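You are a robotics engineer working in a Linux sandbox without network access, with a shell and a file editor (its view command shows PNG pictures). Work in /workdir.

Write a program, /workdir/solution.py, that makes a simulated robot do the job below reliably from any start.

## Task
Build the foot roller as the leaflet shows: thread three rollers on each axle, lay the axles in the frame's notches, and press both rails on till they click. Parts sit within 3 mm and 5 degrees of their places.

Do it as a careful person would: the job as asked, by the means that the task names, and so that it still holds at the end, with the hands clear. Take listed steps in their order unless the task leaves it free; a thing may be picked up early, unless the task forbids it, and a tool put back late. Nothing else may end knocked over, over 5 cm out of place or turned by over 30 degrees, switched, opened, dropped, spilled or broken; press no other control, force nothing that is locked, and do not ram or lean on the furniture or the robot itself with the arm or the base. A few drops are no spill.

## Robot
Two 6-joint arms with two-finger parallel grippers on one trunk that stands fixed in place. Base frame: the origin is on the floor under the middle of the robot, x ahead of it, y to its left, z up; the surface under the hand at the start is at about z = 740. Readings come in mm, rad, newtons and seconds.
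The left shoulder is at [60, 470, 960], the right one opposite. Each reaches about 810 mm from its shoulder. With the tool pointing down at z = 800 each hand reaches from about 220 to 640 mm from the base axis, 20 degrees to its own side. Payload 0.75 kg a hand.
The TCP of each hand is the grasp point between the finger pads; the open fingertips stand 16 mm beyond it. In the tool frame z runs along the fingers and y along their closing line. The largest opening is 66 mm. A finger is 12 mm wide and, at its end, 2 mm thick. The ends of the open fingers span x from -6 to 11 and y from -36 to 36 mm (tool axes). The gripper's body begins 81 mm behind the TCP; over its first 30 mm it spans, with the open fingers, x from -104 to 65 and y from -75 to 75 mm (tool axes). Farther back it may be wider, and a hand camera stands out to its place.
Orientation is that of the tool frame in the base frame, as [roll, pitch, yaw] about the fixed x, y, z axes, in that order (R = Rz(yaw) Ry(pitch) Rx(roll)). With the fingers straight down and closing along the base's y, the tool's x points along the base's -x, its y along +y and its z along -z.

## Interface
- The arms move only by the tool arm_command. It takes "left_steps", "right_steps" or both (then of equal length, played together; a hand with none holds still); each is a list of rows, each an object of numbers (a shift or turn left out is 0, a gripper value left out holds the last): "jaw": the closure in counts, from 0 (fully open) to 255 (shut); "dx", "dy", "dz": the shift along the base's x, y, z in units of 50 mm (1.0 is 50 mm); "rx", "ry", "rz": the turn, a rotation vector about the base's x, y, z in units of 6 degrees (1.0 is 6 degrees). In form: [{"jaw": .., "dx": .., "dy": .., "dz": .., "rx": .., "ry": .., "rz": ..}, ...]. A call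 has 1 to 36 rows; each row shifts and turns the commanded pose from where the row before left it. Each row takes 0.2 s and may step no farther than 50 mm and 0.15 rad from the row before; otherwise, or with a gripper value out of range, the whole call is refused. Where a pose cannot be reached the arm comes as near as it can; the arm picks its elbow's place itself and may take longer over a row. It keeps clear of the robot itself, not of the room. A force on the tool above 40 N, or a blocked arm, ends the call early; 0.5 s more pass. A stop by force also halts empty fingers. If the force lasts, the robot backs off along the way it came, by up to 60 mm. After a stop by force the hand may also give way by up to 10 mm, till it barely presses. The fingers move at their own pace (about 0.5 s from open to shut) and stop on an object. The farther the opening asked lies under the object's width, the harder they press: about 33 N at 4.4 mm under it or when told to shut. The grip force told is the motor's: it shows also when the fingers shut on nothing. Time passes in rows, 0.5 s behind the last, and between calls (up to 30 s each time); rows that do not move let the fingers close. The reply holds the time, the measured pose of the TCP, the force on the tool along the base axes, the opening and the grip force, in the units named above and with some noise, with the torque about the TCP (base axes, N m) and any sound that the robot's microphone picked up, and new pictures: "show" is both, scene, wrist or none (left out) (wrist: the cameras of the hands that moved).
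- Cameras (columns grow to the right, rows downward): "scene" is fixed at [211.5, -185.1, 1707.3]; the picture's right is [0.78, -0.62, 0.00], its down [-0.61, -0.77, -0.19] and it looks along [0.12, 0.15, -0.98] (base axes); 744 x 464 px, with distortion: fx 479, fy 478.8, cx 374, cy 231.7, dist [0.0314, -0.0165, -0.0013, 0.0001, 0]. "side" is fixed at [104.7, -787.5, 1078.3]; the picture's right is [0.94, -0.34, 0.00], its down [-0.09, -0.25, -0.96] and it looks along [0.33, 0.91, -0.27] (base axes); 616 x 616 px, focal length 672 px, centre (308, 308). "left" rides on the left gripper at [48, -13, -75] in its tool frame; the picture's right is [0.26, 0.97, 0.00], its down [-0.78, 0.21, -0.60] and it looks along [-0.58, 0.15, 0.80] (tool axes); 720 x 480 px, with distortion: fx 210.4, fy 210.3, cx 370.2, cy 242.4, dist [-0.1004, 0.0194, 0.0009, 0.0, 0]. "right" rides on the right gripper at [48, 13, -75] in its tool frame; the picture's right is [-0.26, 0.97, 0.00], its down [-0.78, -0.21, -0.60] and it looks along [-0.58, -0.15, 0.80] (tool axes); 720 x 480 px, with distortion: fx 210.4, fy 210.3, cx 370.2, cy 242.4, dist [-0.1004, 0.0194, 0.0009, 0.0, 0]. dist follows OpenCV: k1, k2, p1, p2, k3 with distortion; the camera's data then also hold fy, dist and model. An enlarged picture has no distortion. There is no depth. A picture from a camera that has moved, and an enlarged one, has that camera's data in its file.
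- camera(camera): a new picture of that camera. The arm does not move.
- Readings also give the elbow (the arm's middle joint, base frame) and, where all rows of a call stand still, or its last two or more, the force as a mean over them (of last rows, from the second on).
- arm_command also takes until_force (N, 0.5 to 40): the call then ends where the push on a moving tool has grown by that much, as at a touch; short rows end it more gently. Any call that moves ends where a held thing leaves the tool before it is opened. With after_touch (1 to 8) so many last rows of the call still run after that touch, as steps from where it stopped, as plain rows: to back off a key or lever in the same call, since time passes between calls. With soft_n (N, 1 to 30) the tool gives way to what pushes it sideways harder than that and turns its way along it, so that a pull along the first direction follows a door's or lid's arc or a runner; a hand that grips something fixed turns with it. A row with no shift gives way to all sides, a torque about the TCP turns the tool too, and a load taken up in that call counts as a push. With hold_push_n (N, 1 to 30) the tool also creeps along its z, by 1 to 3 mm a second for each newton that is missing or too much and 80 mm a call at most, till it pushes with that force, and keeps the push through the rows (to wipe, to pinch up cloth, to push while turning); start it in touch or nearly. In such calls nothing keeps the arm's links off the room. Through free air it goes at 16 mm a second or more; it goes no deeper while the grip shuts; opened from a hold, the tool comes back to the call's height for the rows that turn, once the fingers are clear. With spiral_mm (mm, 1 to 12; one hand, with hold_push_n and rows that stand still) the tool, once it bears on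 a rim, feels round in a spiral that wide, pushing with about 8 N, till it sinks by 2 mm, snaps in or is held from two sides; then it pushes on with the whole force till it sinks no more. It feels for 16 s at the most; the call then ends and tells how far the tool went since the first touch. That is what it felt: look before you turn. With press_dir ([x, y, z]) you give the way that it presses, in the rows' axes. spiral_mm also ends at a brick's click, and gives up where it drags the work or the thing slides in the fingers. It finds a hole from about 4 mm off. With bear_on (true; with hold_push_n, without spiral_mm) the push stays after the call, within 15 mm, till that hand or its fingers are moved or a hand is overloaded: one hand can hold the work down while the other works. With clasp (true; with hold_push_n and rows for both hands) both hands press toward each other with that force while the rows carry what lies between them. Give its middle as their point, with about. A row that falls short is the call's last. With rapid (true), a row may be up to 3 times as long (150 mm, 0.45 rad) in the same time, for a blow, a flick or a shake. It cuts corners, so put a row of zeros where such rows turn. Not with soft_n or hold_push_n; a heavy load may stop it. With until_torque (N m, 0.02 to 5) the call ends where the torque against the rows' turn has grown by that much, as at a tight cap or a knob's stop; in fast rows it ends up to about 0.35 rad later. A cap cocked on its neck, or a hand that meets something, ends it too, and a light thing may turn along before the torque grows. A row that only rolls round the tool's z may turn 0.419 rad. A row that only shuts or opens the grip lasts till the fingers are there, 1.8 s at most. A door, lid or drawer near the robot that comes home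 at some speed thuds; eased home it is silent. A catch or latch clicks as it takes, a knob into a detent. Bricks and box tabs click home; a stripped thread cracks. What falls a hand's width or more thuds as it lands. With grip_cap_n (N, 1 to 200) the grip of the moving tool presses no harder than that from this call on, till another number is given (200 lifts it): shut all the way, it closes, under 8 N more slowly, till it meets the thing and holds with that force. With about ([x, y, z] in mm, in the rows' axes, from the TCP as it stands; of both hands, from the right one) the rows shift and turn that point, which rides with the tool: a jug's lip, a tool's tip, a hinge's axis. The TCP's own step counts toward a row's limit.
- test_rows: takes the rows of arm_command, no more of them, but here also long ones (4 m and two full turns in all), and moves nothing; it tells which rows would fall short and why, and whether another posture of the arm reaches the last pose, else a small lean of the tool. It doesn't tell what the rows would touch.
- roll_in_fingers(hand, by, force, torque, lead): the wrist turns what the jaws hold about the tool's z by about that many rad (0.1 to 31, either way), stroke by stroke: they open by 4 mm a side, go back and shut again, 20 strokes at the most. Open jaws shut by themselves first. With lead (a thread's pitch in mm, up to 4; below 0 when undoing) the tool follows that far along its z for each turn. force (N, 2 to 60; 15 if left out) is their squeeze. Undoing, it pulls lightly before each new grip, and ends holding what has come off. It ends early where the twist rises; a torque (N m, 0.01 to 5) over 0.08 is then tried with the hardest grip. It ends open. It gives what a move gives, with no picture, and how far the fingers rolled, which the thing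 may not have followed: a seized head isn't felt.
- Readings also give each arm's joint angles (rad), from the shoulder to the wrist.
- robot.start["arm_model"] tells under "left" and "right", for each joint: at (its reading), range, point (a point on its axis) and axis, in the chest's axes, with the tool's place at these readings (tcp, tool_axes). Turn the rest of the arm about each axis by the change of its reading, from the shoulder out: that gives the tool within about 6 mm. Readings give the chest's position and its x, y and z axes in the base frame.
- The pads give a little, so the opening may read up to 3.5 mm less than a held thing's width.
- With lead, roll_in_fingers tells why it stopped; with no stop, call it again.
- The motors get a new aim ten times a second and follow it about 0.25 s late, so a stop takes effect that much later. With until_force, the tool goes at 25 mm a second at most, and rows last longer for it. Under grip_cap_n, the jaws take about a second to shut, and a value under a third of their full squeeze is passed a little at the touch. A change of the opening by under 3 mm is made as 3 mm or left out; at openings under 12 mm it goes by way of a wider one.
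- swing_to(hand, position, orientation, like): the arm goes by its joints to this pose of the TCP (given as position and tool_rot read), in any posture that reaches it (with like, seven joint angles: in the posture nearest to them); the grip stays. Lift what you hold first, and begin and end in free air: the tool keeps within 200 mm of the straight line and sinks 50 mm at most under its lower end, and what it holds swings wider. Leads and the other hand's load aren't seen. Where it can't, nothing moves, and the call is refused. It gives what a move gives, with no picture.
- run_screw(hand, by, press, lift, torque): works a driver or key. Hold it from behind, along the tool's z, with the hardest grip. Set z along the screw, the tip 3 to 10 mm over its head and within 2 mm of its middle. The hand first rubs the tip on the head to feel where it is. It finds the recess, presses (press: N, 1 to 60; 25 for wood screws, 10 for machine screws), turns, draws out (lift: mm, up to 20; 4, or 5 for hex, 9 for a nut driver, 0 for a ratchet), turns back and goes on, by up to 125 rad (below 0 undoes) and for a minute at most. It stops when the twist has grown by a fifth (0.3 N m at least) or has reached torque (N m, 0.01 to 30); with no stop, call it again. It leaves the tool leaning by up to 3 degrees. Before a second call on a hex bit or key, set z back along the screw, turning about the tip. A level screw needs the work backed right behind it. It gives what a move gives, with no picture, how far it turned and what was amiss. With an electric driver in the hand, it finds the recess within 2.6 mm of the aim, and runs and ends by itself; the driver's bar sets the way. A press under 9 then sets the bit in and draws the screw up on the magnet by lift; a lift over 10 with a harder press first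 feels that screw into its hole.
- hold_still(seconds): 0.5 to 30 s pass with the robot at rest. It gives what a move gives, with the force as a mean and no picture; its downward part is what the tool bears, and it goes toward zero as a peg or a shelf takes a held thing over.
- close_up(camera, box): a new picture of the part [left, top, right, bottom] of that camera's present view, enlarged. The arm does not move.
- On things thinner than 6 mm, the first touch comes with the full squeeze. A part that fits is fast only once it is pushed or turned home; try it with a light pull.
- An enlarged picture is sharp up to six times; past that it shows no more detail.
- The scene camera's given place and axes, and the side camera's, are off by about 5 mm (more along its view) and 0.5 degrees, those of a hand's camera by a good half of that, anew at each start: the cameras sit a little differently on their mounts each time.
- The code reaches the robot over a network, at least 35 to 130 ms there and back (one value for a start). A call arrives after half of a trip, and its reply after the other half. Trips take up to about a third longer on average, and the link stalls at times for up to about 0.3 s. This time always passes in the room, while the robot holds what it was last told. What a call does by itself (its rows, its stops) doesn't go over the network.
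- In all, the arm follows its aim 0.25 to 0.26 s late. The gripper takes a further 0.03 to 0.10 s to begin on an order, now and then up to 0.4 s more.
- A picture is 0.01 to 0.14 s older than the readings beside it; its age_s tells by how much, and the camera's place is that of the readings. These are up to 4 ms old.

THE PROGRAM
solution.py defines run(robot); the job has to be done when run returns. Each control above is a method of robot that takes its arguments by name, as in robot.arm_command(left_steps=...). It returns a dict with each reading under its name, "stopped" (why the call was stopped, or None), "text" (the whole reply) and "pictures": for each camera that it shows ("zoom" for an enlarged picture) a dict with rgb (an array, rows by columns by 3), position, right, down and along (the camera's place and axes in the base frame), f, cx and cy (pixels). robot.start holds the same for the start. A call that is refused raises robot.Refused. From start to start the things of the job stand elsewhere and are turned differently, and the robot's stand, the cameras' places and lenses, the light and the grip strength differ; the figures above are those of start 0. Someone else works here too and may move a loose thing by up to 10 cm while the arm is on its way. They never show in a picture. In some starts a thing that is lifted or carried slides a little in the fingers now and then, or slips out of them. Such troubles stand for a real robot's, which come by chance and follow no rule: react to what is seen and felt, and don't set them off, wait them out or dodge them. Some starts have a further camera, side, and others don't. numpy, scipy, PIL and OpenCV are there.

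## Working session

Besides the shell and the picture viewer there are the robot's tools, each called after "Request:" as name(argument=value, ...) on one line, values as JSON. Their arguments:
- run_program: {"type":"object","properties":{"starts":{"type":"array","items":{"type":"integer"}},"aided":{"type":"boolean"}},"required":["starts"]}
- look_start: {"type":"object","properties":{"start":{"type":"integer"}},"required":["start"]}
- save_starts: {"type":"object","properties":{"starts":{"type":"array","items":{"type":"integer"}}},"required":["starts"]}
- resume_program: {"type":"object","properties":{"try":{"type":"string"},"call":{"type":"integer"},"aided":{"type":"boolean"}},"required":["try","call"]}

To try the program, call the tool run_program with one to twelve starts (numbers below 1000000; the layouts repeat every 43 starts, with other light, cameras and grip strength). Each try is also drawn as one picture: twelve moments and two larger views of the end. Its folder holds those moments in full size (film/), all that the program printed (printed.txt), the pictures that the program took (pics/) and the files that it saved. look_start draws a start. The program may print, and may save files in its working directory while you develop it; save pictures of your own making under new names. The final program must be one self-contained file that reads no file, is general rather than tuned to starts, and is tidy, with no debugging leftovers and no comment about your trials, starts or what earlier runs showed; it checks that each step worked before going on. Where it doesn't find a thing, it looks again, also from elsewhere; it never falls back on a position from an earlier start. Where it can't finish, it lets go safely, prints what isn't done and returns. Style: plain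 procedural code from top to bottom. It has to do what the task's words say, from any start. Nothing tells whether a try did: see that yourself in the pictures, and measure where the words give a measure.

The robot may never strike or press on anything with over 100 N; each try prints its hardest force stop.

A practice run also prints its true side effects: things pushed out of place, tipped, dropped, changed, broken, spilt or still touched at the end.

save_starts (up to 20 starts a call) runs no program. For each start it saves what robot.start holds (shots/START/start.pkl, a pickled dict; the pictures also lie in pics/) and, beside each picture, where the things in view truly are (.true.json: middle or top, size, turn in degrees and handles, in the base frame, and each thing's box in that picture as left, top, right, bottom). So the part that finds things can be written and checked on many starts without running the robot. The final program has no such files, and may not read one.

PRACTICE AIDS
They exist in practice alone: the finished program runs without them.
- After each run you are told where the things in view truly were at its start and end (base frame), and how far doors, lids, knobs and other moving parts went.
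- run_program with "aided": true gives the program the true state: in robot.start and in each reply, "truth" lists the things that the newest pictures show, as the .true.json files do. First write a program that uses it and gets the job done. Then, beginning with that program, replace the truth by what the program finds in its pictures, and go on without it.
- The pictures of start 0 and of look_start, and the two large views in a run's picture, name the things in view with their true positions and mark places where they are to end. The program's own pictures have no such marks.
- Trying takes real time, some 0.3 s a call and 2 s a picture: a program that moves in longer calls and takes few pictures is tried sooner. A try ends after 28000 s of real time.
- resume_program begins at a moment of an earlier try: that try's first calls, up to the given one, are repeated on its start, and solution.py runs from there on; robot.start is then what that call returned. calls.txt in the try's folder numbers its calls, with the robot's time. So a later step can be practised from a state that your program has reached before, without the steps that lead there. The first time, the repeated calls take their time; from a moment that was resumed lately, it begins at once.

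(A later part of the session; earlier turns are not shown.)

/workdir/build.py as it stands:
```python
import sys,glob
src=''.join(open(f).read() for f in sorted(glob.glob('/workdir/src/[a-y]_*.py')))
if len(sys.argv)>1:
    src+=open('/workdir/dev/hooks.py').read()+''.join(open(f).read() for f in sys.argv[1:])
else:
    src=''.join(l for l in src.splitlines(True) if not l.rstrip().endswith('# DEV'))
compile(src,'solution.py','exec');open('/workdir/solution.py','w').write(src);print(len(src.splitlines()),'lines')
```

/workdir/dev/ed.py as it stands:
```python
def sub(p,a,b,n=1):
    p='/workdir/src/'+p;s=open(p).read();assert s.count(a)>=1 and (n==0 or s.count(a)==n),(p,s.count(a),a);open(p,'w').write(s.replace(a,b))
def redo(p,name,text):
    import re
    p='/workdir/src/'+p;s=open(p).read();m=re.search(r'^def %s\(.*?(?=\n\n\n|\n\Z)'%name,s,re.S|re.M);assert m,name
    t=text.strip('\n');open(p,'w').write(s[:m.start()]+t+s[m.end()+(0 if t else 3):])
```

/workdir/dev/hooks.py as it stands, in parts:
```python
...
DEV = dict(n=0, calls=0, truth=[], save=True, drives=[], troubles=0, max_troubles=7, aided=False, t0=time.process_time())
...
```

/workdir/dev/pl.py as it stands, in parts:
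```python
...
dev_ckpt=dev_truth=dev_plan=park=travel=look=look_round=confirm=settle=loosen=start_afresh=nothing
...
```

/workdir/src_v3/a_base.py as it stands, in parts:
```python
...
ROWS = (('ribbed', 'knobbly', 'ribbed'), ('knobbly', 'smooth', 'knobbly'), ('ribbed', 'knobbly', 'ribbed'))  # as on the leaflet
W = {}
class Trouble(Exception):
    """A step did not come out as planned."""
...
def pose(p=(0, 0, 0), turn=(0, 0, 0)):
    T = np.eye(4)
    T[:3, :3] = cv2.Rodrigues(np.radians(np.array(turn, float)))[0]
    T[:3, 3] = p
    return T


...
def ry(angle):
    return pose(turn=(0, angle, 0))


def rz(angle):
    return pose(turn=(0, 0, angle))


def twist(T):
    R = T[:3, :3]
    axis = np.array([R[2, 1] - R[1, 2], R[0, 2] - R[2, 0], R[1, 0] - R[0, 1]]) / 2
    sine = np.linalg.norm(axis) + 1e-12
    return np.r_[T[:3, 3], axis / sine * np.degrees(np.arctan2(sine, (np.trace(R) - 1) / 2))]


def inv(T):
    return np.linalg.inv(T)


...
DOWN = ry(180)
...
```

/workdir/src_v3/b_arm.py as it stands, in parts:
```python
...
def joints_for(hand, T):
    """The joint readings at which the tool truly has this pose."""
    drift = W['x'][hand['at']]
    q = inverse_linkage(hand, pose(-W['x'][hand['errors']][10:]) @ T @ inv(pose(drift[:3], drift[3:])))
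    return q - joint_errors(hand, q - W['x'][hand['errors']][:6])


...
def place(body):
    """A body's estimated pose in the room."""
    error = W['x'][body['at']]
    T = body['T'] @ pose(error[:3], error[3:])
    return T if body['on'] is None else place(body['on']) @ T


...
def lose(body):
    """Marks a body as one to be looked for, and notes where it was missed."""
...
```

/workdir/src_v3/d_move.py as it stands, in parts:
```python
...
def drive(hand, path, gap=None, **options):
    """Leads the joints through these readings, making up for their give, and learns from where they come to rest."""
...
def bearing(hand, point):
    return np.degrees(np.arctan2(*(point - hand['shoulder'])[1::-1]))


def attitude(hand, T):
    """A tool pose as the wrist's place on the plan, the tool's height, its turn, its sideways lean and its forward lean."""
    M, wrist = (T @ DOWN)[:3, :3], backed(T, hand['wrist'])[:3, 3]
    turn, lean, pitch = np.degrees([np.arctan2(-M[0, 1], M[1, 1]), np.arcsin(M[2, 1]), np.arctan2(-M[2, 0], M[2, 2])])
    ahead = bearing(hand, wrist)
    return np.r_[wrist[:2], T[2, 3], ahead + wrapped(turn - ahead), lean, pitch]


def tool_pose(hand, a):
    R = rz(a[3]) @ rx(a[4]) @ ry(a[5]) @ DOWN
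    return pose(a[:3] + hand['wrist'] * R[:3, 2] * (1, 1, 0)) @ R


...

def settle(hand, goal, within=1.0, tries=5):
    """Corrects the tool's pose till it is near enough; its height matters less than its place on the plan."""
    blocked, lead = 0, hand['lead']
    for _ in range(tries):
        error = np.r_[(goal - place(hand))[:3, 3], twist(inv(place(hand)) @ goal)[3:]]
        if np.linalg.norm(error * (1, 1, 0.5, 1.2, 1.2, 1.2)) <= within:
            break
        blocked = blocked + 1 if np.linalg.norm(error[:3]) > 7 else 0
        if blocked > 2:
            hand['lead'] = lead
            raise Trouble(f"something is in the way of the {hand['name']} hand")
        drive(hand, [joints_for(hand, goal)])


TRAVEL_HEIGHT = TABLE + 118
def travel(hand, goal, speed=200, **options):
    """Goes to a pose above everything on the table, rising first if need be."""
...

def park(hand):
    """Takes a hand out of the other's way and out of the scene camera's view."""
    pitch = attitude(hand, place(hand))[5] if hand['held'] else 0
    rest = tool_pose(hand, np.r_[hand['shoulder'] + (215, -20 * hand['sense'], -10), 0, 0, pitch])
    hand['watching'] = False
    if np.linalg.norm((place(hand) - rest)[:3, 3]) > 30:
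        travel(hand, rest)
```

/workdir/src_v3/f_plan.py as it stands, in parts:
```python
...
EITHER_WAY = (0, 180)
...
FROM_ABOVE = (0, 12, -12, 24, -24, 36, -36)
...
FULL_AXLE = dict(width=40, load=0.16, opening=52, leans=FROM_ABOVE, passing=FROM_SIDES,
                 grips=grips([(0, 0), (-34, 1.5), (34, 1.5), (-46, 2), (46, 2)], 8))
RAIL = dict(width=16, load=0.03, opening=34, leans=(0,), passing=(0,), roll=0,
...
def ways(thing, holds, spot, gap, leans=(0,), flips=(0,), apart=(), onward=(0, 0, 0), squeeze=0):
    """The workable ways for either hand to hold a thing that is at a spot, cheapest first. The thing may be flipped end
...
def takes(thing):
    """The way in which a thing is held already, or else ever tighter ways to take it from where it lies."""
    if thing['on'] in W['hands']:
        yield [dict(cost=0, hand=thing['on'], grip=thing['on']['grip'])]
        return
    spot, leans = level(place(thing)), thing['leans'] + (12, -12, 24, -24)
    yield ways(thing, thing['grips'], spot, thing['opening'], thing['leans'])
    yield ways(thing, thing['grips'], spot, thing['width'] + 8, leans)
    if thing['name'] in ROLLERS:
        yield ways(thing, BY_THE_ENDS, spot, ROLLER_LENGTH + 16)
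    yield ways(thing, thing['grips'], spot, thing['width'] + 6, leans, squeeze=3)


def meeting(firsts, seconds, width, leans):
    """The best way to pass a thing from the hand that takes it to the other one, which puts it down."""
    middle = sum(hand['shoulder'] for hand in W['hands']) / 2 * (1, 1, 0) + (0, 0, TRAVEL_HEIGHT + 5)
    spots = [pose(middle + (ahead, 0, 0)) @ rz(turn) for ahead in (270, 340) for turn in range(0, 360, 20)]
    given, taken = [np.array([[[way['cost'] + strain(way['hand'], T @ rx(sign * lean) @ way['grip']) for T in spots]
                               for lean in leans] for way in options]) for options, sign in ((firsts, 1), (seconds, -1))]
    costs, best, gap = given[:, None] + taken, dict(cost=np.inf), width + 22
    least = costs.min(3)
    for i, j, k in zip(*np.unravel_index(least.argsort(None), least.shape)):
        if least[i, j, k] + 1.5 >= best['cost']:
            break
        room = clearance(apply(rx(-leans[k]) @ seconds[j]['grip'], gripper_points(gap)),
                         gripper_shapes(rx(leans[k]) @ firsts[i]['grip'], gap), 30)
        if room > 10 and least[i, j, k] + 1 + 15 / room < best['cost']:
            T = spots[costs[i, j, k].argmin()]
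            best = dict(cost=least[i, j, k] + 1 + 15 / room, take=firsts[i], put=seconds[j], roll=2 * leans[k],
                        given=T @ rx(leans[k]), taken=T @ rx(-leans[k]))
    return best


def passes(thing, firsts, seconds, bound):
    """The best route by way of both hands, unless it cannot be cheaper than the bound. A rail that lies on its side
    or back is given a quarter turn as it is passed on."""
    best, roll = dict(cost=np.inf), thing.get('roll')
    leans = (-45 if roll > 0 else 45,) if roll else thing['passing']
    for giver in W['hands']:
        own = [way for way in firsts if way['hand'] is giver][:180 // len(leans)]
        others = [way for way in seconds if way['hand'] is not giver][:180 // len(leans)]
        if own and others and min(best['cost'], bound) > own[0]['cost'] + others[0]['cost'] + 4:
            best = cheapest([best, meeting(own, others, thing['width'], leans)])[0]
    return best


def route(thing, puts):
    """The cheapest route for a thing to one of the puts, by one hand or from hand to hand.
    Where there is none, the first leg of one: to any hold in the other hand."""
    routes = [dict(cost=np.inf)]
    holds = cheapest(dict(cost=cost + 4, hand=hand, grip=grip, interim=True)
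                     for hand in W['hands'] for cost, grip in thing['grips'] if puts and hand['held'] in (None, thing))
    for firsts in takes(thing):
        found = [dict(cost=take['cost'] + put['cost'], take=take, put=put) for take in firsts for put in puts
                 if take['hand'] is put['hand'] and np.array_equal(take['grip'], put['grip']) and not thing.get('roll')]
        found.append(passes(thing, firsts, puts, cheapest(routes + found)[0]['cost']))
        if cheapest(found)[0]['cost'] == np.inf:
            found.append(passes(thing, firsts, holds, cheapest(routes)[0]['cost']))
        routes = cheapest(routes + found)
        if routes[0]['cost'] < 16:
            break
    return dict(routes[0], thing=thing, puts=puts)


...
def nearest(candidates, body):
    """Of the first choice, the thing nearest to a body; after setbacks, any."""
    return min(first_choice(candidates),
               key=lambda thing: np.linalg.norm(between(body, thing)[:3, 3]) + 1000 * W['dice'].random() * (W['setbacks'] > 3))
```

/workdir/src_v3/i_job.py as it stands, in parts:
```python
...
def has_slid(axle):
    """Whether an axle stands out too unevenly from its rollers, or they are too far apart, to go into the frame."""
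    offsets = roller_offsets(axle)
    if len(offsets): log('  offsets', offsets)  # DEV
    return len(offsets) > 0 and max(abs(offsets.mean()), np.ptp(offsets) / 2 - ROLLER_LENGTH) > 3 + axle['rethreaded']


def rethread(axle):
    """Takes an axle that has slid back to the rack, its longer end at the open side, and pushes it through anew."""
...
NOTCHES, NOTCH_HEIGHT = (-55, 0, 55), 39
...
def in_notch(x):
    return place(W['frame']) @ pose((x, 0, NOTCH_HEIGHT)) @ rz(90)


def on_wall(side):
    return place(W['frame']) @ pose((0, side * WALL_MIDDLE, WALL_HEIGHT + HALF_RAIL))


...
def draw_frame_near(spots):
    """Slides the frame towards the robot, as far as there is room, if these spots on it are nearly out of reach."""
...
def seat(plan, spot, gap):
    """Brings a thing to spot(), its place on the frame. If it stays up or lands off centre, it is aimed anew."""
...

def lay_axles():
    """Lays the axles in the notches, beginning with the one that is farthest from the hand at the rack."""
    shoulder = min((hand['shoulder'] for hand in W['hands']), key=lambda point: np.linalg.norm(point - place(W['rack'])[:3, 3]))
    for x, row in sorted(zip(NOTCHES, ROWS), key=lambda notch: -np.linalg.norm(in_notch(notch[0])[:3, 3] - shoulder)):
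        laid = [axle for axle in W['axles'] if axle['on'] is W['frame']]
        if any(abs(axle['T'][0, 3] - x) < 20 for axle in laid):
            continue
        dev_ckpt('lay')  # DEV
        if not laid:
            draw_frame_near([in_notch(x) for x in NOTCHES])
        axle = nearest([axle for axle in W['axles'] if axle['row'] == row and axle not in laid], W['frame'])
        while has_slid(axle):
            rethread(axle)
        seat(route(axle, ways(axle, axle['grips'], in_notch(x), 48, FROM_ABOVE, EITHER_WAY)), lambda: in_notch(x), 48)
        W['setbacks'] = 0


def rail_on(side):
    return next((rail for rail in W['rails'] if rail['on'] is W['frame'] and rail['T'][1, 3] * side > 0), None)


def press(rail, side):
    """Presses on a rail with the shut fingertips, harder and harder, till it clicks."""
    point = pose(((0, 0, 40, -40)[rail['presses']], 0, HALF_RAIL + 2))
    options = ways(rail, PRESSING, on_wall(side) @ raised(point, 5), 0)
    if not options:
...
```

```bash
cd /workdir && cat > /tmp/e1.py <<'E'
exec(open('/workdir/dev/ed.py').read())
redo('d_move.py','park','''
def park(hand):
    """Takes a hand out of the other's way and out of the scene camera's view. What it holds stays over the table."""
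    rest = tool_pose(hand, np.r_[hand['shoulder'] + (215, -20 * hand['sense'], -10), 0, 0, 0])
    if hand['held']:
        a = attitude(hand, place(hand))
        turn = np.clip(a[3] - bearing(hand, a[:3]), -150, 150)
        rest = pose(hand['shoulder'] + (390, 0, -70)) @ rz(turn) @ ry(a[5]) @ DOWN
    hand['watching'] = False
    if np.linalg.norm((place(hand) - rest)[:3, 3]) > 30:
        travel(hand, rest)
''')
redo('d_move.py','settle','''
def settle(hand, goal, within=1.0, tries=5):
    """Corrects the tool's pose till it is near enough; its height matters less than its place on the plan."""
    misses, lead = [], hand['lead']
    for _ in range(tries):
        error = np.r_[(goal - place(hand))[:3, 3], twist(inv(place(hand)) @ goal)[3:]]
        if np.linalg.norm(error * (1, 1, 0.5, 1.2, 1.2, 1.2)) <= within:
            break
        misses.append(np.linalg.norm(error[:3]))
        if len(misses) > 2 and min(misses[-3:]) > max(7, 0.6 * misses[-3]):
            hand['lead'] = lead
            raise Trouble(f"something is in the way of the {hand['name']} hand")
        drive(hand, [joints_for(hand, goal)])
''')
sub('f_plan.py','''    middle = sum(hand['shoulder'] for hand in W['hands']) / 2 * (1, 1, 0) + (0, 0, TRAVEL_HEIGHT + 5)
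    spots = [pose(middle + (ahead, 0, 0)) @ rz(turn) for ahead in (270, 340) for turn in range(0, 360, 20)]
''','''    x, y, _ = sum(hand['shoulder'] for hand in W['hands']) / 2
    x = max(x + 270, place(W['rack'])[0, 3] - 100)  # well in from the table's edge
    spots = [pose((x + ahead, y, TRAVEL_HEIGHT + 5)) @ rz(turn) for ahead in (0, 60) for turn in range(0, 360, 20)]
''')
sub('f_plan.py','''(-34, 1.5), (34, 1.5), (-46, 2), (46, 2)], 8))''','''(-34, 7), (34, 7), (-46, 8), (46, 8)], 8))  # held by an end roller, it may pivot''')
sub('f_plan.py','''        found = [dict(cost=take['cost'] + put['cost'], take=take, put=put) for take in firsts for put in puts
                 if take['hand'] is put['hand'] and np.array_equal(take['grip'], put['grip']) and not thing.get('roll')]
''','''        found = [dict(cost=take['cost'] + put['cost'] + swing(take, put) / 120, take=take, put=put)
                 for take in firsts for put in puts
                 if take['hand'] is put['hand'] and np.array_equal(take['grip'], put['grip']) and not thing.get('roll')]
''')
sub('f_plan.py','''def route(thing, puts):''','''def swing(take, put):
    """How far a hand turns between two of its ways."""
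    return abs(attitude(put['hand'], put['tool'])[3] - attitude(take['hand'], take['tool'])[3])


def route(thing, puts):''')
sub('f_plan.py','''grip=thing['on']['grip'])]''','''grip=thing['on']['grip'], tool=place(thing['on']))]''')
redo('i_job.py','lay_axles','''
def lay_axles():
    """Lays the axles in the notches, beginning with the one that is farthest from the hand at the rack.
    An axle that this hand cannot bring that far is left in a nearer notch for the other hand."""
    shoulder = min((hand['shoulder'] for hand in W['hands']), key=lambda point: np.linalg.norm(point - place(W['rack'])[:3, 3]))
    done = []
    for x, row in sorted(zip(NOTCHES, ROWS), key=lambda notch: -np.linalg.norm(in_notch(notch[0])[:3, 3] - shoulder)):
        while not axle_in(x):
            dev_ckpt('lay')  # DEV
            free = [notch for notch in NOTCHES if not axle_in(notch)]
            if len(free) == len(NOTCHES):
                draw_frame_near([in_notch(notch) for notch in NOTCHES])
            axle = nearest([axle for axle in W['axles'] if axle['row'] == row and axle not in done], W['frame'])
            while has_slid(axle):
                rethread(axle)
            plans = {notch: route(axle, ways(axle, axle['grips'], in_notch(notch), 48, FROM_ABOVE, EITHER_WAY))
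                     for notch in ([x] if axle['on'] is W['frame'] else free)}
            notch = min(plans, key=lambda notch: plans[notch]['cost'] + 5 * (notch != x))
            seat(plans[notch], lambda: in_notch(notch), 48)
            W['setbacks'] = 0
        done.append(axle_in(x))
        if done[-1]['row'] != row:
            lose(done[-1])
            raise Trouble('an axle lies in the wrong notch')
''')
sub('i_job.py','''def on_wall(side):''','''def axle_in(x):
    return next((axle for axle in W['axles'] if axle['on'] is W['frame'] and abs(axle['T'][0, 3] - x) < 20), None)


def on_wall(side):''')
E
python3 /tmp/e1.py && python3 build.py dev/none.py && cat dev/lib.py | head -20 && (timeout 550 python3 dev/pl.py $(seq 0 21) > /tmp/pl1.txt 2>&1 & timeout 550 python3 dev/pl.py $(seq 22 42) > /tmp/pl2.txt 2>&1; wait; cat /tmp/pl1.txt /tmp/pl2.txt | cut -c1-200)
```

```text
1917 lines
import sys,glob,pickle,json,time,types
for f in sorted(glob.glob('/workdir/src/[a-y]_*.py')): exec(compile(open(f).read(),f,'exec'))
np.set_printoptions(precision=2,suppress=True,linewidth=170)
def load(f):
    c=json.load(open(f[:-4]+'.json'));c={k:np.array(v) if isinstance(v,list) else v for k,v in c.items()}
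    c['rgb']=cv2.imread(f)[...,::-1].copy();return c
def fake(s):
    return types.SimpleNamespace(start=pickle.load(open(f'/workdir/shots/{s}/start.pkl','rb')))
def truth(s):
    return list({(t['name'],tuple(t['centre'])):t for f in glob.glob(f'/workdir/shots/{s}/pics/*.true.json') for t in json.load(open(f))['things']}.values())
def views(run):
    L=pickle.load(open(run+'/log.pkl','rb'));files={}
    for f in sorted(glob.glob(run+'/pics/*.png')):
        if '/000_' not in f:files.setdefault(f.split('_')[-1][:-4],[]).append(f)
    for n,tag,r,pics,cmd in L:
        for k in pics: yield n,tag,k,r,files[k].pop(0)
def overlay(c,s=2):
    o,m,e,z=W['last'];im=cv2.resize(cv2.convertScaleAbs(c['rgb'][...,::-1],alpha=1.3),None,fx=s,fy=s,interpolation=cv2.INTER_CUBIC)
    for u,h in zip(o['pixels'],m):cv2.circle(im,tuple(int(v) for v in ((u+.5)*s-.5)*16),20,(0,255,0) if h else (0,0,255),-1,cv2.LINE_AA,4)
    return im
0 ri:l2 kn:l1 sm:l2 ri:l2 kn:l2 ax:rl7 ax:rl7 ax:rl7 | ax:l5 ax:l3 ax:l3 | ra:r2 P1/0 ra:r4 P2/12 21s
1 ri:l2 kn:l1 sm:l2 ri:l2 kn:l2 ax:rl7 ax:rl7 ax:rl7 | ax:l7 ax:l4 ax:l3 | ra:r3 P1/0 DRAG[-34  -9](622,0.9) ra:r3 P2/12 23s
2 ri:l1 kn:l1 sm:l1 ri:l1 kn:l2 ax:rl7 ax:rl7 ax:rl7 | ax:l6 ax:l4 ax:l3 | ra:r3 P1/12 DRAG[-87  23](668,1.0) ra:r3 P2/24 22s
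3 ri:l2 kn:l2 sm:l2 ri:l2 kn:l2 ax:r2 ax:rl7 ax:rl7 | ax:l3 ax:r1 ax:r3 ax:l3 | ra:r5 P1/0 ra:r3 P1/0 25s
4 ri:l1 kn:l1 sm:l1 ri:l1 kn:l1 ax:rl7 ax:rl7 ax:rl7 | ax:l3 ax:l3 ax:l2 | ra:l2 P1/12 DRAG[-68  18](685,1.1) ra:l4 P3/24 19s
5 ri:l1 kn:l1 sm:l1 ri:l1 kn:l1 ax:rl7 ax:rl7 ax:rl7 | ax:l3 ax:l3 ax:l2 | ra:r6 P1/12 DRAG[-43  25](689,1.1) ra:l6 P3/24 19s
6 ri:l1 kn:l1 sm:l1 ri:l1 kn:l2 ax:rl7 ax:rl7 ax:rl7 | DRAG[-10  17](652,1.1) ax:l5 ax:l3 ax:l3 | ra:r3 P1/12 DRAG[-92 -25](691,1.1) ra:l7 P2/12 20s
7 ri:l1 kn:l1 sm:l1 ri:l1 kn:l2 ax:rl7 ax:rl7 ax:rl7 | DRAG[-7 13](635,0.9) ax:l4 ax:l3 ax:l2 | ra:r2 P1/0 DRAG[-92 -25](675,1.0) ra:l6 P2/12 20s
8 ri:l1 kn:l1 sm:l1 ri:l1 kn:l2 ax:rl7 ax:rl7 ax:rl7 | DRAG[-7 13](651,1.0) ax:l5 ax:l4 ax:l3 | ra:r5 P1/12 DRAG[-53 -14](682,1.1) ra:lr7 P3/24 20s
9 ri:l1 kn:l1 sm:l2 ri:l1 kn:l1 ax:rl7 ax:rl7 ax:rl7 | DRAG[-28  28](684,1.1) ax:l3 ax:l2 ax:l2 | ra:l3 P1/0 DRAG[-35   0](669,1.0) ra:l8 P3/24 18s
10 ri:l2 kn:l2 sm:l2 ri:l2 kn:l3 ax:r4 ax:rl7 ax:rl7 | ax:lr10 ax:r7 ax:l5 | ra:r2 P1/0 ra:r9 P3/24 22s
11 ri:l2 kn:l1 sm:l2 ri:l2 kn:l2 ax:rl7 ax:rl7 ax:rl7 | ax:l7 ax:l4 ax:l3 | ra:r6 P1/0 DRAG[-34  -9](621,0.9) ra:r4 P2/12 26s
12 ri:l1 kn:l1 sm:l2 ri:l1 kn:l1 ax:rl7 ax:rl7 ax:rl7 | DRAG[-32  32](675,1.1) ax:l2 ax:l2 ax:l2 | ra:l2 P1/0 DRAG[-65   0](669,1.0) ra:l4 P2/24 19s
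13 ri:l1 kn:l1 sm:l1 ri:l1 kn:l2 ax:rl7 ax:rl7 ax:rl7 | ax:l6 ax:l3 ax:l3 | ra:r3 P1/0 DRAG[-45   0](669,1.0) ra:r7 P3/24 22s
14 ri:l1 kn:l2 sm:l2 ri:l2 kn:l3 ax:rl7 ax:rl7 ax:rl7 | DRAG[-20 -35](673,1.1) ax:lr10 ax:lr10 ax:l5 | ra:r2 P1/0 DRAG[-92  25](663,1.0) ra:r7 P2/12 26s
15 ri:l1 kn:l1 sm:l2 ri:l2 kn:l3 ax:rl7 ax:rl7 ax:rl7 | DRAG[-22 -13](674,1.0) ax:lr10 ax:l6 ax:r4 ax:l6 | ra:r3 P1/0 DRAG[-48  27](660,1.0) ra:r4 P3/24 25s
16 ri:l2 kn:l1 sm:l2 ri:l2 kn:l2 ax:rl7 ax:rl7 ax:rl7 | ax:l7 ax:l4 ax:l3 | ra:r2 P1/0 ra:r3 P2/12 22s
17 ri:l2 kn:l1 sm:l2 ri:l2 kn:l2 ax:rl7 ax:rl7 ax:rl7 | ax:l3 ax:r2 ax:l4 ax:l3 | ra:r2 P1/0 ra:r4 P2/12 24s
18 ri:l1 kn:l1 sm:l1 ri:l1 kn:l2 ax:rl7 ax:rl7 ax:rl7 | ax:l5 ax:l3 ax:l3 | ra:r6 P1/0 DRAG[-26 -15](672,1.0) ra:r5 P3/24 19s
19 ri:l2 kn:l2 sm:l2 ri:l2 kn:l2 ax:r2 ax:rl7 ax:rl7 | ax:l3 ax:r1 ax:r3 ax:l3 | ra:r2 P1/0 ra:r3 P1/0 25s
20 ri:l1 kn:l1 sm:l1 ri:l1 kn:l2 ax:rl7 ax:rl7 ax:rl7 | ax:l4 ax:l3 ax:l2 | ra:r6 P1/12 DRAG[-35 -35](686,1.1) ra:r4 P3/24 19s
21 ri:l1 kn:l1 sm:l1 ri:l1 kn:l2 ax:rl7 ax:rl7 ax:rl7 | DRAG[-55   0](638,1.1) ax:l3 ax:l3 ax:l2 | ra:r2 P1/0 DRAG[-72 -19](654,1.0) ra:l5 P2/12 21s
22 ri:l1 kn:l1 sm:l1 ri:l1 kn:l1 ax:rl7 ax:rl7 ax:rl7 | ax:l4 ax:l3 ax:l2 | ra:l3 P2/12 DRAG[-56  32](707,1.1) ra:l7 P3/24 19s
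23 ri:l2 kn:l1 sm:l2 ri:l2 kn:l2 ax:rl7 ax:rl7 ax:rl7 | ax:l7 ax:l5 ax:l4 | ra:r3 P2/12 ra:r3 P1/0 24s
24 ri:l1 kn:l1 sm:l1 ri:l1 kn:l2 ax:rl7 ax:rl7 ax:rl7 | ax:l5 ax:l3 ax:l2 | ra:r2 P1/12 DRAG[-48 -28](686,1.0) ra:r4 P3/24 20s
25 ri:l1 kn:l1 sm:l2 ri:l2 kn:l2 ax:rl7 ax:rl7 ax:rl7 | DRAG[-30 -18](633,0.9) ax:l4 ax:r2 ax:l5 ax:l4 | ra:r2 P1/0 DRAG[-43  12](617,0.9) ra:r3 P2/12 24s
26 ri:l2 kn:l1 sm:l2 ri:l2 kn:l2 ax:rl7 ax:rl7 ax:rl7 | ax:l7 ax:l4 ax:l3 | ra:r2 P1/0 DRAG[-34  -9](622,0.9) ra:r4 P2/12 23s
27 ri:l1 kn:l1 sm:l1 ri:l1 kn:l2 ax:rl7 ax:rl7 ax:rl7 | ax:l7 ax:l4 ax:l3 | ra:r2 P1/12 DRAG[-95   0](691,1.1) ra:lr7 P3/24 22s
28 ri:l1 kn:l2 sm:l2 ri:l2 kn:l3 ax:rl7 ax:rl7 ax:rl7 | DRAG[-87 -23](684,1.1) ax:l3 ax:r2 ax:l5 ax:l3 | ra:r2 P1/0 DRAG[-34  -9](623,0.9) ra:r3 P2/12 23s
29 ri:l1 kn:l1 sm:l1 ri:l1 kn:l2 ax:rl7 ax:rl7 ax:rl7 | DRAG[-22  12](631,0.9) ax:l4 ax:l3 ax:l2 | ra:l3 P1/12 DRAG[-68 -18](652,0.9) ra:r3 P2/12 21s
30 ri:l1 kn:l1 sm:l1 ri:l1 kn:l2 ax:rl7 ax:rl7 ax:rl7 | ax:l7 ax:l4 ax:l3 | ra:r3 P1/12 DRAG[-95   0](700,1.1) ra:r3 P3/24 21s
31 ri:l1 kn:l1 sm:l1 ri:l1 kn:l2 ax:rl7 ax:rl7 ax:rl7 | DRAG[-72  19](645,1.0) ax:l3 ax:l3 ax:l2 | ra:r2 P1/0 ra:l6 P3/24 22s
32 ri:l1 kn:l1 sm:l2 ri:l1 kn:l2 ax:rl7 ax:rl7 ax:rl7 | DRAG[-35  35](693,1.1) ax:l3 ax:l3 ax:l3 | ra:l3 P1/0 ra:r4 P2/24 20s
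33 ri:l2 kn:l1 sm:l2 ri:l2 kn:l2 ax:rl7 ax:rl7 ax:rl7 | ax:l5 ax:l3 ax:l3 | ra:r2 P1/0 DRAG[-26 -15](619,0.9) ra:r3 P2/12 23s
34 ri:l1 kn:l1 sm:l1 ri:l1 kn:l2 ax:rl7 ax:rl7 ax:rl7 | DRAG[-7 13](622,0.9) ax:l4 ax:l3 ax:l2 | ra:l2 P1/12 DRAG[-80   0](648,0.9) ra:r3 P2/12 21s
35 ri:l1 kn:l1 sm:l1 ri:l1 kn:l2 ax:rl7 ax:rl7 ax:rl7 | DRAG[-65   0](636,1.0) ax:l3 ax:l3 ax:l2 | ra:r2 P1/0 DRAG[-53 -14](634,0.9) ra:r3 P2/12 21s
36 ri:l1 kn:l1 sm:l2 ri:l1 kn:l1 ax:rl7 ax:rl7 ax:rl7 | DRAG[-14  14](674,1.1) ax:l3 ax:l2 ax:l2 | ra:l3 P1/0 DRAG[-35   0](681,1.0) ra:l9 P3/24 17s
37 ri:l2 kn:l2 sm:l3 ri:l3 kn:l4 ax:rl7 ax:rl7 ax:rl7 | DRAG[-10 -17](674,1.0) ax:lr10 ax:lr11 ax:l8 | ra:r6 P3/24 ra:r5 P1/12 30s
38 ri:l1 kn:l1 sm:l1 ri:l1 kn:l2 ax:rl7 ax:rl7 ax:rl7 | DRAG[-43  25](650,1.0) ax:l4 ax:l3 ax:l2 | ra:r3 P1/0 DRAG[-82 -22](664,1.0) ra:l5 P2/12 20s
39 ri:l1 kn:l1 sm:l2 ri:l2 kn:l2 ax:rl7 ax:rl7 ax:rl7 | ax:l4 ax:r2 ax:l7 ax:l4 | ra:r2 P1/0 DRAG[-85   0](663,1.0) ra:r4 P2/12 25s
40 ri:l2 kn:l1 sm:l2 ri:l2 kn:l2 ax:rl7 ax:rl7 ax:rl7 | ax:l7 ax:l4 ax:l3 | ra:r2 P1/0 ra:r4 P2/12 24s
41 ri:l1 kn:l1 sm:l1 ri:l1 kn:l2 ax:rl7 ax:rl7 ax:rl7 | ax:l6 ax:l5 ax:l4 | ra:l4 P2/24 ra:r3 P1/12 20s
42 ri:l1 kn:l1 sm:l1 ri:l1 kn:l2 ax:rl7 ax:rl7 ax:rl7 | ax:l5 ax:l4 ax:l3 | ra:r3 P1/0 ra:l3 P2/12 20s
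```

```bash
cd /workdir && cat > /tmp/e2.py <<'E'
exec(open('/workdir/dev/ed.py').read())
sub('f_plan.py','''def meeting(firsts, seconds, width, leans):
    """The best way to pass a thing from the hand that takes it to the other one, which puts it down."""''','''def meeting(thing, firsts, seconds, leans):
    """The best way to pass a thing from the hand that takes it to the other one; the heavier it is, the dearer."""''')
sub('f_plan.py','''given[:, None] + taken, dict(cost=np.inf), width + 22''','''given[:, None] + taken + 20 * thing['load'], dict(cost=np.inf), thing['width'] + 22''')
sub('f_plan.py','''meeting(own, others, thing['width'], leans)''','''meeting(thing, own, others, leans)''')
E
python3 /tmp/e2.py && python3 build.py dev/none.py && cat dev/none.py && (timeout 550 python3 dev/pl.py 10 14 15 37 > /tmp/pl1.txt 2>&1 & STRAY=1 timeout 550 python3 dev/pl.py 3 9 14 > /tmp/pl2.txt 2>&1; wait; cat /tmp/pl1.txt /tmp/pl2.txt | cut -c1-200)
```

```text
1917 lines

10 ri:l2 kn:l2 sm:l2 ri:l2 kn:l3 ax:r4 ax:rl8 ax:rl8 | ax:l5 ax:r2 ax:r7 ax:l5 | ra:r2 P1/0 ra:r9 P3/24 21s
14 ri:l1 kn:l2 sm:l2 ri:l2 kn:l3 ax:rl8 ax:rl8 ax:rl8 | DRAG[-20 -35](673,1.1) ax:l5 ax:r2 ax:l6 ax:r3 ax:l5 | ra:r2 P1/0 DRAG[-92  25](663,1.0) ra:r7 P2/12 27s
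15 ri:l1 kn:l1 sm:l2 ri:l2 kn:l3 ax:rl8 ax:rl8 ax:rl8 | DRAG[-22 -13](674,1.0) ax:l6 ax:r3 ax:l6 ax:r4 ax:l6 | ra:r3 P1/0 DRAG[-48  27](660,1.0) ra:r4 P3/24 27s
37 ri:l2 kn:l2 sm:l3 ri:l3 kn:l4 ax:rl8 ax:rl8 ax:rl8 | DRAG[-10 -17](674,1.0) ax:l8 ax:r3 ax:l9 ax:r2 ax:l8 | ra:r6 P3/24 ra:r5 P1/12 36s
3 sm:l5E kn:l2 ri:l2 ri:l2 kn:l2 ax:r2 ax:rl8 ax:rl8 | ax:l3 ax:r1 ax:r3 ax:l3 | ra:r5 P1/0 ra:r3 P1/0 24s
9 sm:l5E kn:l1 ri:l1 ri:l1 kn:l1 ax:rl8 ax:rl8 ax:rl8 | DRAG[-28  28](684,1.1) ax:l3 ax:l2 ax:l2 | ra:l3 P1/0 DRAG[-35   0](669,1.0) ra:l8 P3/24 17s
14 sm:l5E kn:l1 ri:l1 ri:l2 kn:l3 ax:rl8 ax:rl8 ax:rl8 | DRAG[-20 -35](673,1.1) ax:l5 ax:r2 ax:l6 ax:r3 ax:l5 | ra:r2 P1/0 DRAG[-92  25](663,1.0) ra:r7 P2/12 28s
```

```bash
cd /workdir && cat > /tmp/e3.py <<'E'
exec(open('/workdir/dev/ed.py').read())
sub('i_job.py','''    done = []
    for x, row in sorted(zip(NOTCHES, ROWS), key=lambda notch: -np.linalg.norm(in_notch(notch[0])[:3, 3] - shoulder)):
''','''    order, done = sorted(zip(NOTCHES, ROWS), key=lambda notch: -np.linalg.norm(in_notch(notch[0])[:3, 3] - shoulder)), []
    for x, row in W.setdefault('order', order):
''')
E
python3 /tmp/e3.py && python3 build.py dev/none.py
```

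```text
1917 lines
```

Request:
run_program(starts=[57,37,53,89,15,25], aided=true)

```text
start 57: the program ran to its end; ended at 1092 s after 878 calls; force stops 0; side effects: none; picture: runs/035_start57/film.png
truly, at the start (base frame, mm): roller frame middle [556.0, -72.0, 766.0], turned -91.0 degrees; roller axle middle [520.0, -231.0, 762.0], turned -90.0 degrees; ribbed roller middle [452.0, 225.0, 768.0], turned -90.0 degrees; knobbly roller middle [452.0, 155.0, 768.0], turned -90.0 degrees; ribbed roller middle [530.0, 225.0, 768.0], turned -90.0 degrees; roller axle middle [520.0, -271.0, 762.0], turned -90.0 degrees; knobbly roller middle [530.0, 155.0, 768.0], turned -90.0 degrees; smooth roller middle [608.0, 225.0, 768.0], turned -90.0 degrees; knobbly roller middle [530.0, 85.0, 768.0], turned -90.0 degrees; roller axle middle [520.0, -307.0, 762.0], turned -90.0 degrees; ribbed roller middle [608.0, 155.0, 768.0], turned -90.0 degrees; knobbly roller middle [608.0, 85.0, 768.0], turned -90.0 degrees; ribbed roller middle [452.0, 85.0, 768.0], turned -90.0 degrees; keeper rail middle [351.0, 198.0, 747.0], turned -105.0 degrees; keeper rail middle [406.0, -99.0, 747.0], turned -93.0 degrees; pulley wheel middle [540.0, 765.0, 749.0], turned 90.0 degrees
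truly, at the end (base frame, mm): roller frame middle [446.0, -110.0, 766.0], turned -91.0 degrees; roller axle middle [446.0, -110.0, 779.0], turned -91.0 degrees; ribbed roller middle [399.0, -165.0, 778.0], turned -91.0 degrees; knobbly roller middle [446.0, -55.0, 778.0], turned -91.0 degrees; ribbed roller middle [492.0, -55.0, 778.0], turned -91.0 degrees; roller axle middle [446.0, -165.0, 779.0], turned -91.0 degrees; knobbly roller middle [445.0, -165.0, 778.0], turned -91.0 degrees; smooth roller middle [446.0, -110.0, 778.0], turned -91.0 degrees; knobbly roller middle [400.0, -109.0, 778.0], turned -91.0 degrees; roller axle middle [448.0, -55.0, 779.0], turned -91.0 degrees; ribbed roller middle [491.0, -166.0, 778.0], turned -91.0 degrees; knobbly roller middle [492.0, -110.0, 778.0], turned -91.0 degrees; ribbed roller middle [400.0, -54.0, 778.0], turned -91.0 degrees; keeper rail middle [525.0, -111.0, 792.0], turned -91.0 degrees; keeper rail middle [367.0, -109.0, 792.0], turned -91.0 degrees; star knob middle [435.0, -495.0, 750.0], turned 90.0 degrees
Trouble: the knobbly slipped out of the fingers
The foot roller is built.

start 37: the program ran to its end; ended at 1036 s after 802 calls; force stops 0; side effects: none; picture: runs/035_start37/film.png
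truly, at the start (base frame, mm): roller frame middle [565.0, -96.0, 766.0], turned 0.0 degrees; roller axle middle [520.0, -281.0, 762.0], turned -90.0 degrees; ribbed roller middle [452.0, 175.0, 768.0], turned -90.0 degrees; knobbly roller middle [452.0, 105.0, 768.0], turned -90.0 degrees; ribbed roller middle [530.0, 175.0, 768.0], turned -90.0 degrees; roller axle middle [520.0, -321.0, 762.0], turned -90.0 degrees; knobbly roller middle [530.0, 105.0, 768.0], turned -90.0 degrees; smooth roller middle [608.0, 175.0, 768.0], turned -90.0 degrees; knobbly roller middle [530.0, 35.0, 768.0], turned -90.0 degrees; roller axle middle [520.0, -357.0, 762.0], turned -90.0 degrees; ribbed roller middle [608.0, 105.0, 768.0], turned -90.0 degrees; knobbly roller middle [608.0, 35.0, 768.0], turned -90.0 degrees; ribbed roller middle [452.0, 35.0, 768.0], turned -90.0 degrees; keeper rail middle [360.0, 103.0, 747.0], turned 106.0 degrees; keeper rail middle [402.0, -125.0, 747.0], turned -101.0 degrees; pulley wheel middle [540.0, 715.0, 749.0], turned 90.0 degrees
truly, at the end (base frame, mm): roller frame middle [554.0, -110.0, 766.0], turned 0.0 degrees; roller axle middle [554.0, -111.0, 779.0], turned 0.0 degrees; ribbed roller middle [609.0, -65.0, 778.0], turned 180.0 degrees; knobbly roller middle [499.0, -110.0, 778.0], turned 180.0 degrees; ribbed roller middle [499.0, -156.0, 778.0], turned 180.0 degrees; roller axle middle [608.0, -110.0, 779.0], turned 0.0 degrees; knobbly roller middle [608.0, -111.0, 778.0], turned 180.0 degrees; smooth roller middle [554.0, -111.0, 778.0], turned 180.0 degrees; knobbly roller middle [554.0, -64.0, 778.0], turned 180.0 degrees; roller axle middle [499.0, -109.0, 779.0], turned 0.0 degrees; ribbed roller middle [608.0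, -157.0, 778.0], turned 180.0 degrees; knobbly roller middle [554.0, -158.0, 778.0], turned 180.0 degrees; ribbed roller middle [499.0, -63.0, 778.0], turned 180.0 degrees; keeper rail middle [553.0, -189.0, 792.0], turned 0.0 degrees; keeper rail middle [555.0, -31.0, 792.0], turned 179.0 degrees; star knob middle [435.0, -545.0, 750.0], turned 90.0 degrees
Trouble: the axle slipped out of the fingers
The foot roller is built.

start 53: the program ran to its end; ended at 932 s after 733 calls; force stops 0; side effects: none; picture: runs/035_start53/film.png
truly, at the start (base frame, mm): roller frame middle [521.0, -116.0, 766.0], turned -90.0 degrees; roller axle middle [470.0, -281.0, 762.0], turned -90.0 degrees; ribbed roller middle [402.0, 175.0, 768.0], turned -90.0 degrees; knobbly roller middle [402.0, 105.0, 768.0], turned -90.0 degrees; ribbed roller middle [480.0, 175.0, 768.0], turned -90.0 degrees; roller axle middle [470.0, -320.0, 762.0], turned -90.0 degrees; knobbly roller middle [480.0, 105.0, 768.0], turned -90.0 degrees; smooth roller middle [558.0, 175.0, 768.0], turned -90.0 degrees; knobbly roller middle [480.0, 35.0, 768.0], turned -90.0 degrees; roller axle middle [470.0, -357.0, 762.0], turned -90.0 degrees; ribbed roller middle [558.0, 105.0, 768.0], turned -90.0 degrees; knobbly roller middle [558.0, 35.0, 768.0], turned -90.0 degrees; ribbed roller middle [402.0, 35.0, 768.0], turned -90.0 degrees; keeper rail middle [366.0, -129.0, 747.0], turned 115.0 degrees; keeper rail middle [333.0, -288.0, 747.0], turned 37.0 degrees; star knob middle [385.0, -545.0, 750.0], turned 90.0 degrees
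truly, at the end (base frame, mm): roller frame middle [521.0, -116.0, 766.0], turned -90.0 degrees; roller axle middle [521.0, -115.0, 779.0], turned -90.0 degrees; ribbed roller middle [476.0, -171.0, 778.0], turned -90.0 degrees; knobbly roller middle [520.0, -60.0, 778.0], turned -90.0 degrees; ribbed roller middle [567.0, -60.0, 778.0], turned -90.0 degrees; roller axle middle [522.0, -171.0, 779.0], turned -90.0 degrees; knobbly roller middle [523.0, -171.0, 778.0], turned -90.0 degrees; smooth roller middle [521.0, -116.0, 778.0], turned -90.0 degrees; knobbly roller middle [475.0, -116.0, 778.0], turned -90.0 degrees; roller axle middle [521.0, -60.0, 779.0], turned -90.0 degrees; ribbed roller middle [569.0, -171.0, 778.0], turned -90.0 degrees; knobbly roller middle [568.0, -115.0, 778.0], turned -90.0 degrees; ribbed roller middle [474.0, -60.0, 778.0], turned -90.0 degrees; keeper rail middle [442.0, -116.0, 792.0], turned 90.0 degrees; keeper rail middle [600.0, -115.0, 792.0], turned -90.0 degrees; star knob middle [385.0, -545.0, 750.0], turned 90.0 degrees
The foot roller is built.

start 89: the program ran to its end; ended at 927 s after 699 calls; force stops 0; side effects: none; picture: runs/035_start89/film.png
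truly, at the start (base frame, mm): roller frame middle [399.0, -149.0, 766.0], turned -90.0 degrees; roller axle middle [370.0, -281.0, 762.0], turned -90.0 degrees; ribbed roller middle [302.0, 175.0, 768.0], turned -90.0 degrees; knobbly roller middle [302.0, 105.0, 768.0], turned -90.0 degrees; ribbed roller middle [380.0, 175.0, 768.0], turned -90.0 degrees; roller axle middle [370.0, -320.0, 762.0], turned -90.0 degrees; knobbly roller middle [380.0, 105.0, 768.0], turned -90.0 degrees; smooth roller middle [458.0, 175.0, 768.0], turned -90.0 degrees; knobbly roller middle [380.0, 35.0, 768.0], turned -90.0 degrees; roller axle middle [370.0, -357.0, 762.0], turned -90.0 degrees; ribbed roller middle [458.0, 105.0, 768.0], turned -90.0 degrees; knobbly roller middle [458.0, 35.0, 768.0], turned -90.0 degrees; ribbed roller middle [302.0, 35.0, 768.0], turned -90.0 degrees; keeper rail middle [251.0, -390.0, 747.0], turned 128.0 degrees; keeper rail middle [231.0, -173.0, 747.0], turned -108.0 degrees; leaflet middle [625.0, -129.0, 873.0], turned -91.0 degrees
truly, at the end (base frame, mm): roller frame middle [398.0, -149.0, 766.0], turned -90.0 degrees; roller axle middle [399.0, -149.0, 779.0], turned -90.0 degrees; ribbed roller middle [353.0, -204.0, 778.0], turned -90.0 degrees; knobbly roller middle [399.0, -94.0, 778.0], turned -90.0 degrees; ribbed roller middle [445.0, -94.0, 778.0], turned -90.0 degrees; roller axle middle [399.0, -204.0, 779.0], turned 90.0 degrees; knobbly roller middle [399.0, -204.0, 778.0], turned -90.0 degrees; smooth roller middle [400.0, -149.0, 778.0], turned -90.0 degrees; knobbly roller middle [354.0, -149.0, 778.0], turned -90.0 degrees; roller axle middle [398.0, -94.0, 779.0], turned 90.0 degrees; ribbed roller middle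 [445.0, -204.0, 778.0], turned -90.0 degrees; knobbly roller middle [446.0, -149.0, 778.0], turned -90.0 degrees; ribbed roller middle [353.0, -94.0, 778.0], turned -90.0 degrees; keeper rail middle [477.0, -150.0, 792.0], turned 90.0 degrees; keeper rail middle [319.0, -149.0, 792.0], turned -91.0 degrees; clamp knob middle [420.0, 490.0, 817.0], turned -90.0 degrees
The foot roller is built.

start 15: the program ran to its end; ended at 1129 s after 817 calls; force stops 0; side effects: none; picture: runs/035_start15/film.png
truly, at the start (base frame, mm): roller frame middle [560.0, -85.0, 766.0], turned -102.0 degrees; roller axle middle [520.0, -231.0, 762.0], turned -90.0 degrees; ribbed roller middle [452.0, 225.0, 768.0], turned -90.0 degrees; knobbly roller middle [452.0, 155.0, 768.0], turned -90.0 degrees; ribbed roller middle [530.0, 225.0, 768.0], turned -90.0 degrees; roller axle middle [520.0, -270.0, 762.0], turned -90.0 degrees; knobbly roller middle [530.0, 155.0, 768.0], turned -90.0 degrees; smooth roller middle [608.0, 225.0, 768.0], turned -90.0 degrees; knobbly roller middle [530.0, 85.0, 768.0], turned -90.0 degrees; roller axle middle [520.0, -307.0, 762.0], turned -90.0 degrees; ribbed roller middle [608.0, 155.0, 768.0], turned -90.0 degrees; knobbly roller middle [608.0, 85.0, 768.0], turned -90.0 degrees; ribbed roller middle [452.0, 85.0, 768.0], turned -90.0 degrees; keeper rail middle [329.0, -141.0, 747.0], turned 99.0 degrees; keeper rail middle [403.0, -120.0, 747.0], turned -95.0 degrees; cover plate middle [570.0, 580.0, 802.0], turned -90.0 degrees
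truly, at the end (base frame, mm): roller frame middle [501.0, -86.0, 766.0], turned -105.0 degrees; roller axle middle [500.0, -86.0, 779.0], turned -105.0 degrees; ribbed roller middle [443.0, -128.0, 778.0], turned -105.0 degrees; knobbly roller middle [516.0, -33.0, 778.0], turned 75.0 degrees; ribbed roller middle [561.0, -45.0, 778.0], turned -105.0 degrees; roller axle middle [489.0, -140.0, 779.0], turned -105.0 degrees; knobbly roller middle [488.0, -140.0, 778.0], turned -105.0 degrees; smooth roller middle [502.0, -86.0, 778.0], turned -105.0 degrees; knobbly roller middle [457.0, -74.0, 778.0], turned -105.0 degrees; roller axle middle [516.0, -33.0, 779.0], turned -105.0 degrees; ribbed roller middle [532.0, -152.0, 778.0], turned -105.0 degrees; knobbly roller middle [547.0, -98.0, 778.0], turned -105.0 degrees; ribbed roller middle [472.0, -21.0, 778.0], turned -105.0 degrees; keeper rail middle [578.0, -107.0, 792.0], turned 75.0 degrees; keeper rail middle [425.0, -66.0, 792.0], turned -105.0 degrees; star knob middle [435.0, -495.0, 750.0], turned 90.0 degrees
Trouble: the knobbly slipped out of the fingers
Trouble: the axle slipped out of the fingers
The foot roller is built.

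start 25: the program ran to its end; ended at 1035 s after 796 calls; force stops 0; side effects: none; picture: runs/035_start25/film.png
truly, at the start (base frame, mm): roller frame middle [511.0, -85.0, 766.0], turned -94.0 degrees; roller axle middle [470.0, -231.0, 762.0], turned -90.0 degrees; ribbed roller middle [402.0, 225.0, 768.0], turned -90.0 degrees; knobbly roller middle [402.0, 155.0, 768.0], turned -90.0 degrees; ribbed roller middle [480.0, 225.0, 768.0], turned -90.0 degrees; roller axle middle [470.0, -271.0, 762.0], turned -90.0 degrees; knobbly roller middle [480.0, 155.0, 768.0], turned -90.0 degrees; smooth roller middle [558.0, 225.0, 768.0], turned -90.0 degrees; knobbly roller middle [480.0, 85.0, 768.0], turned -90.0 degrees; roller axle middle [470.0, -307.0, 762.0], turned -90.0 degrees; ribbed roller middle [558.0, 155.0, 768.0], turned -90.0 degrees; knobbly roller middle [558.0, 85.0, 768.0], turned -90.0 degrees; ribbed roller middle [402.0, 85.0, 768.0], turned -90.0 degrees; keeper rail middle [605.0, -352.0, 747.0], turned -109.0 degrees; keeper rail middle [330.0, -152.0, 747.0], turned 76.0 degrees; cover plate middle [520.0, 580.0, 802.0], turned -90.0 degrees
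truly, at the end (base frame, mm): roller frame middle [451.0, -100.0, 766.0], turned -94.0 degrees; roller axle middle [450.0, -100.0, 779.0], turned -94.0 degrees; ribbed roller middle [402.0, -152.0, 778.0], turned -93.0 degrees; knobbly roller middle [455.0, -46.0, 778.0], turned -94.0 degrees; ribbed roller middle [501.0, -49.0, 778.0], turned -94.0 degrees; roller axle middle [448.0, -154.0, 779.0], turned -93.0 degrees; knobbly roller middle [449.0, -154.0, 778.0], turned -93.0 degrees; smooth roller middle [452.0, -100.0, 778.0], turned -94.0 degrees; knobbly roller middle [406.0, -97.0, 778.0], turned -94.0 degrees; roller axle middle [456.0, -46.0, 779.0], turned 86.0 degrees; ribbed roller middle [495.0, -157.0, 778.0], turned -93.0 degrees; knobbly roller middle [498.0, -103.0, 778.0], turned -94.0 degrees; ribbed roller middle [409.0, -43.0, 778.0], turned -94.0 degrees; keeper rail middle [530.0, -105.0, 792.0], turned -94.0 degrees; keeper rail middle [372.0, -95.0, 792.0], turned 86.0 degrees; star knob middle [385.0, -495.0, 750.0], turned 90.0 degrees
The foot roller is built.
```

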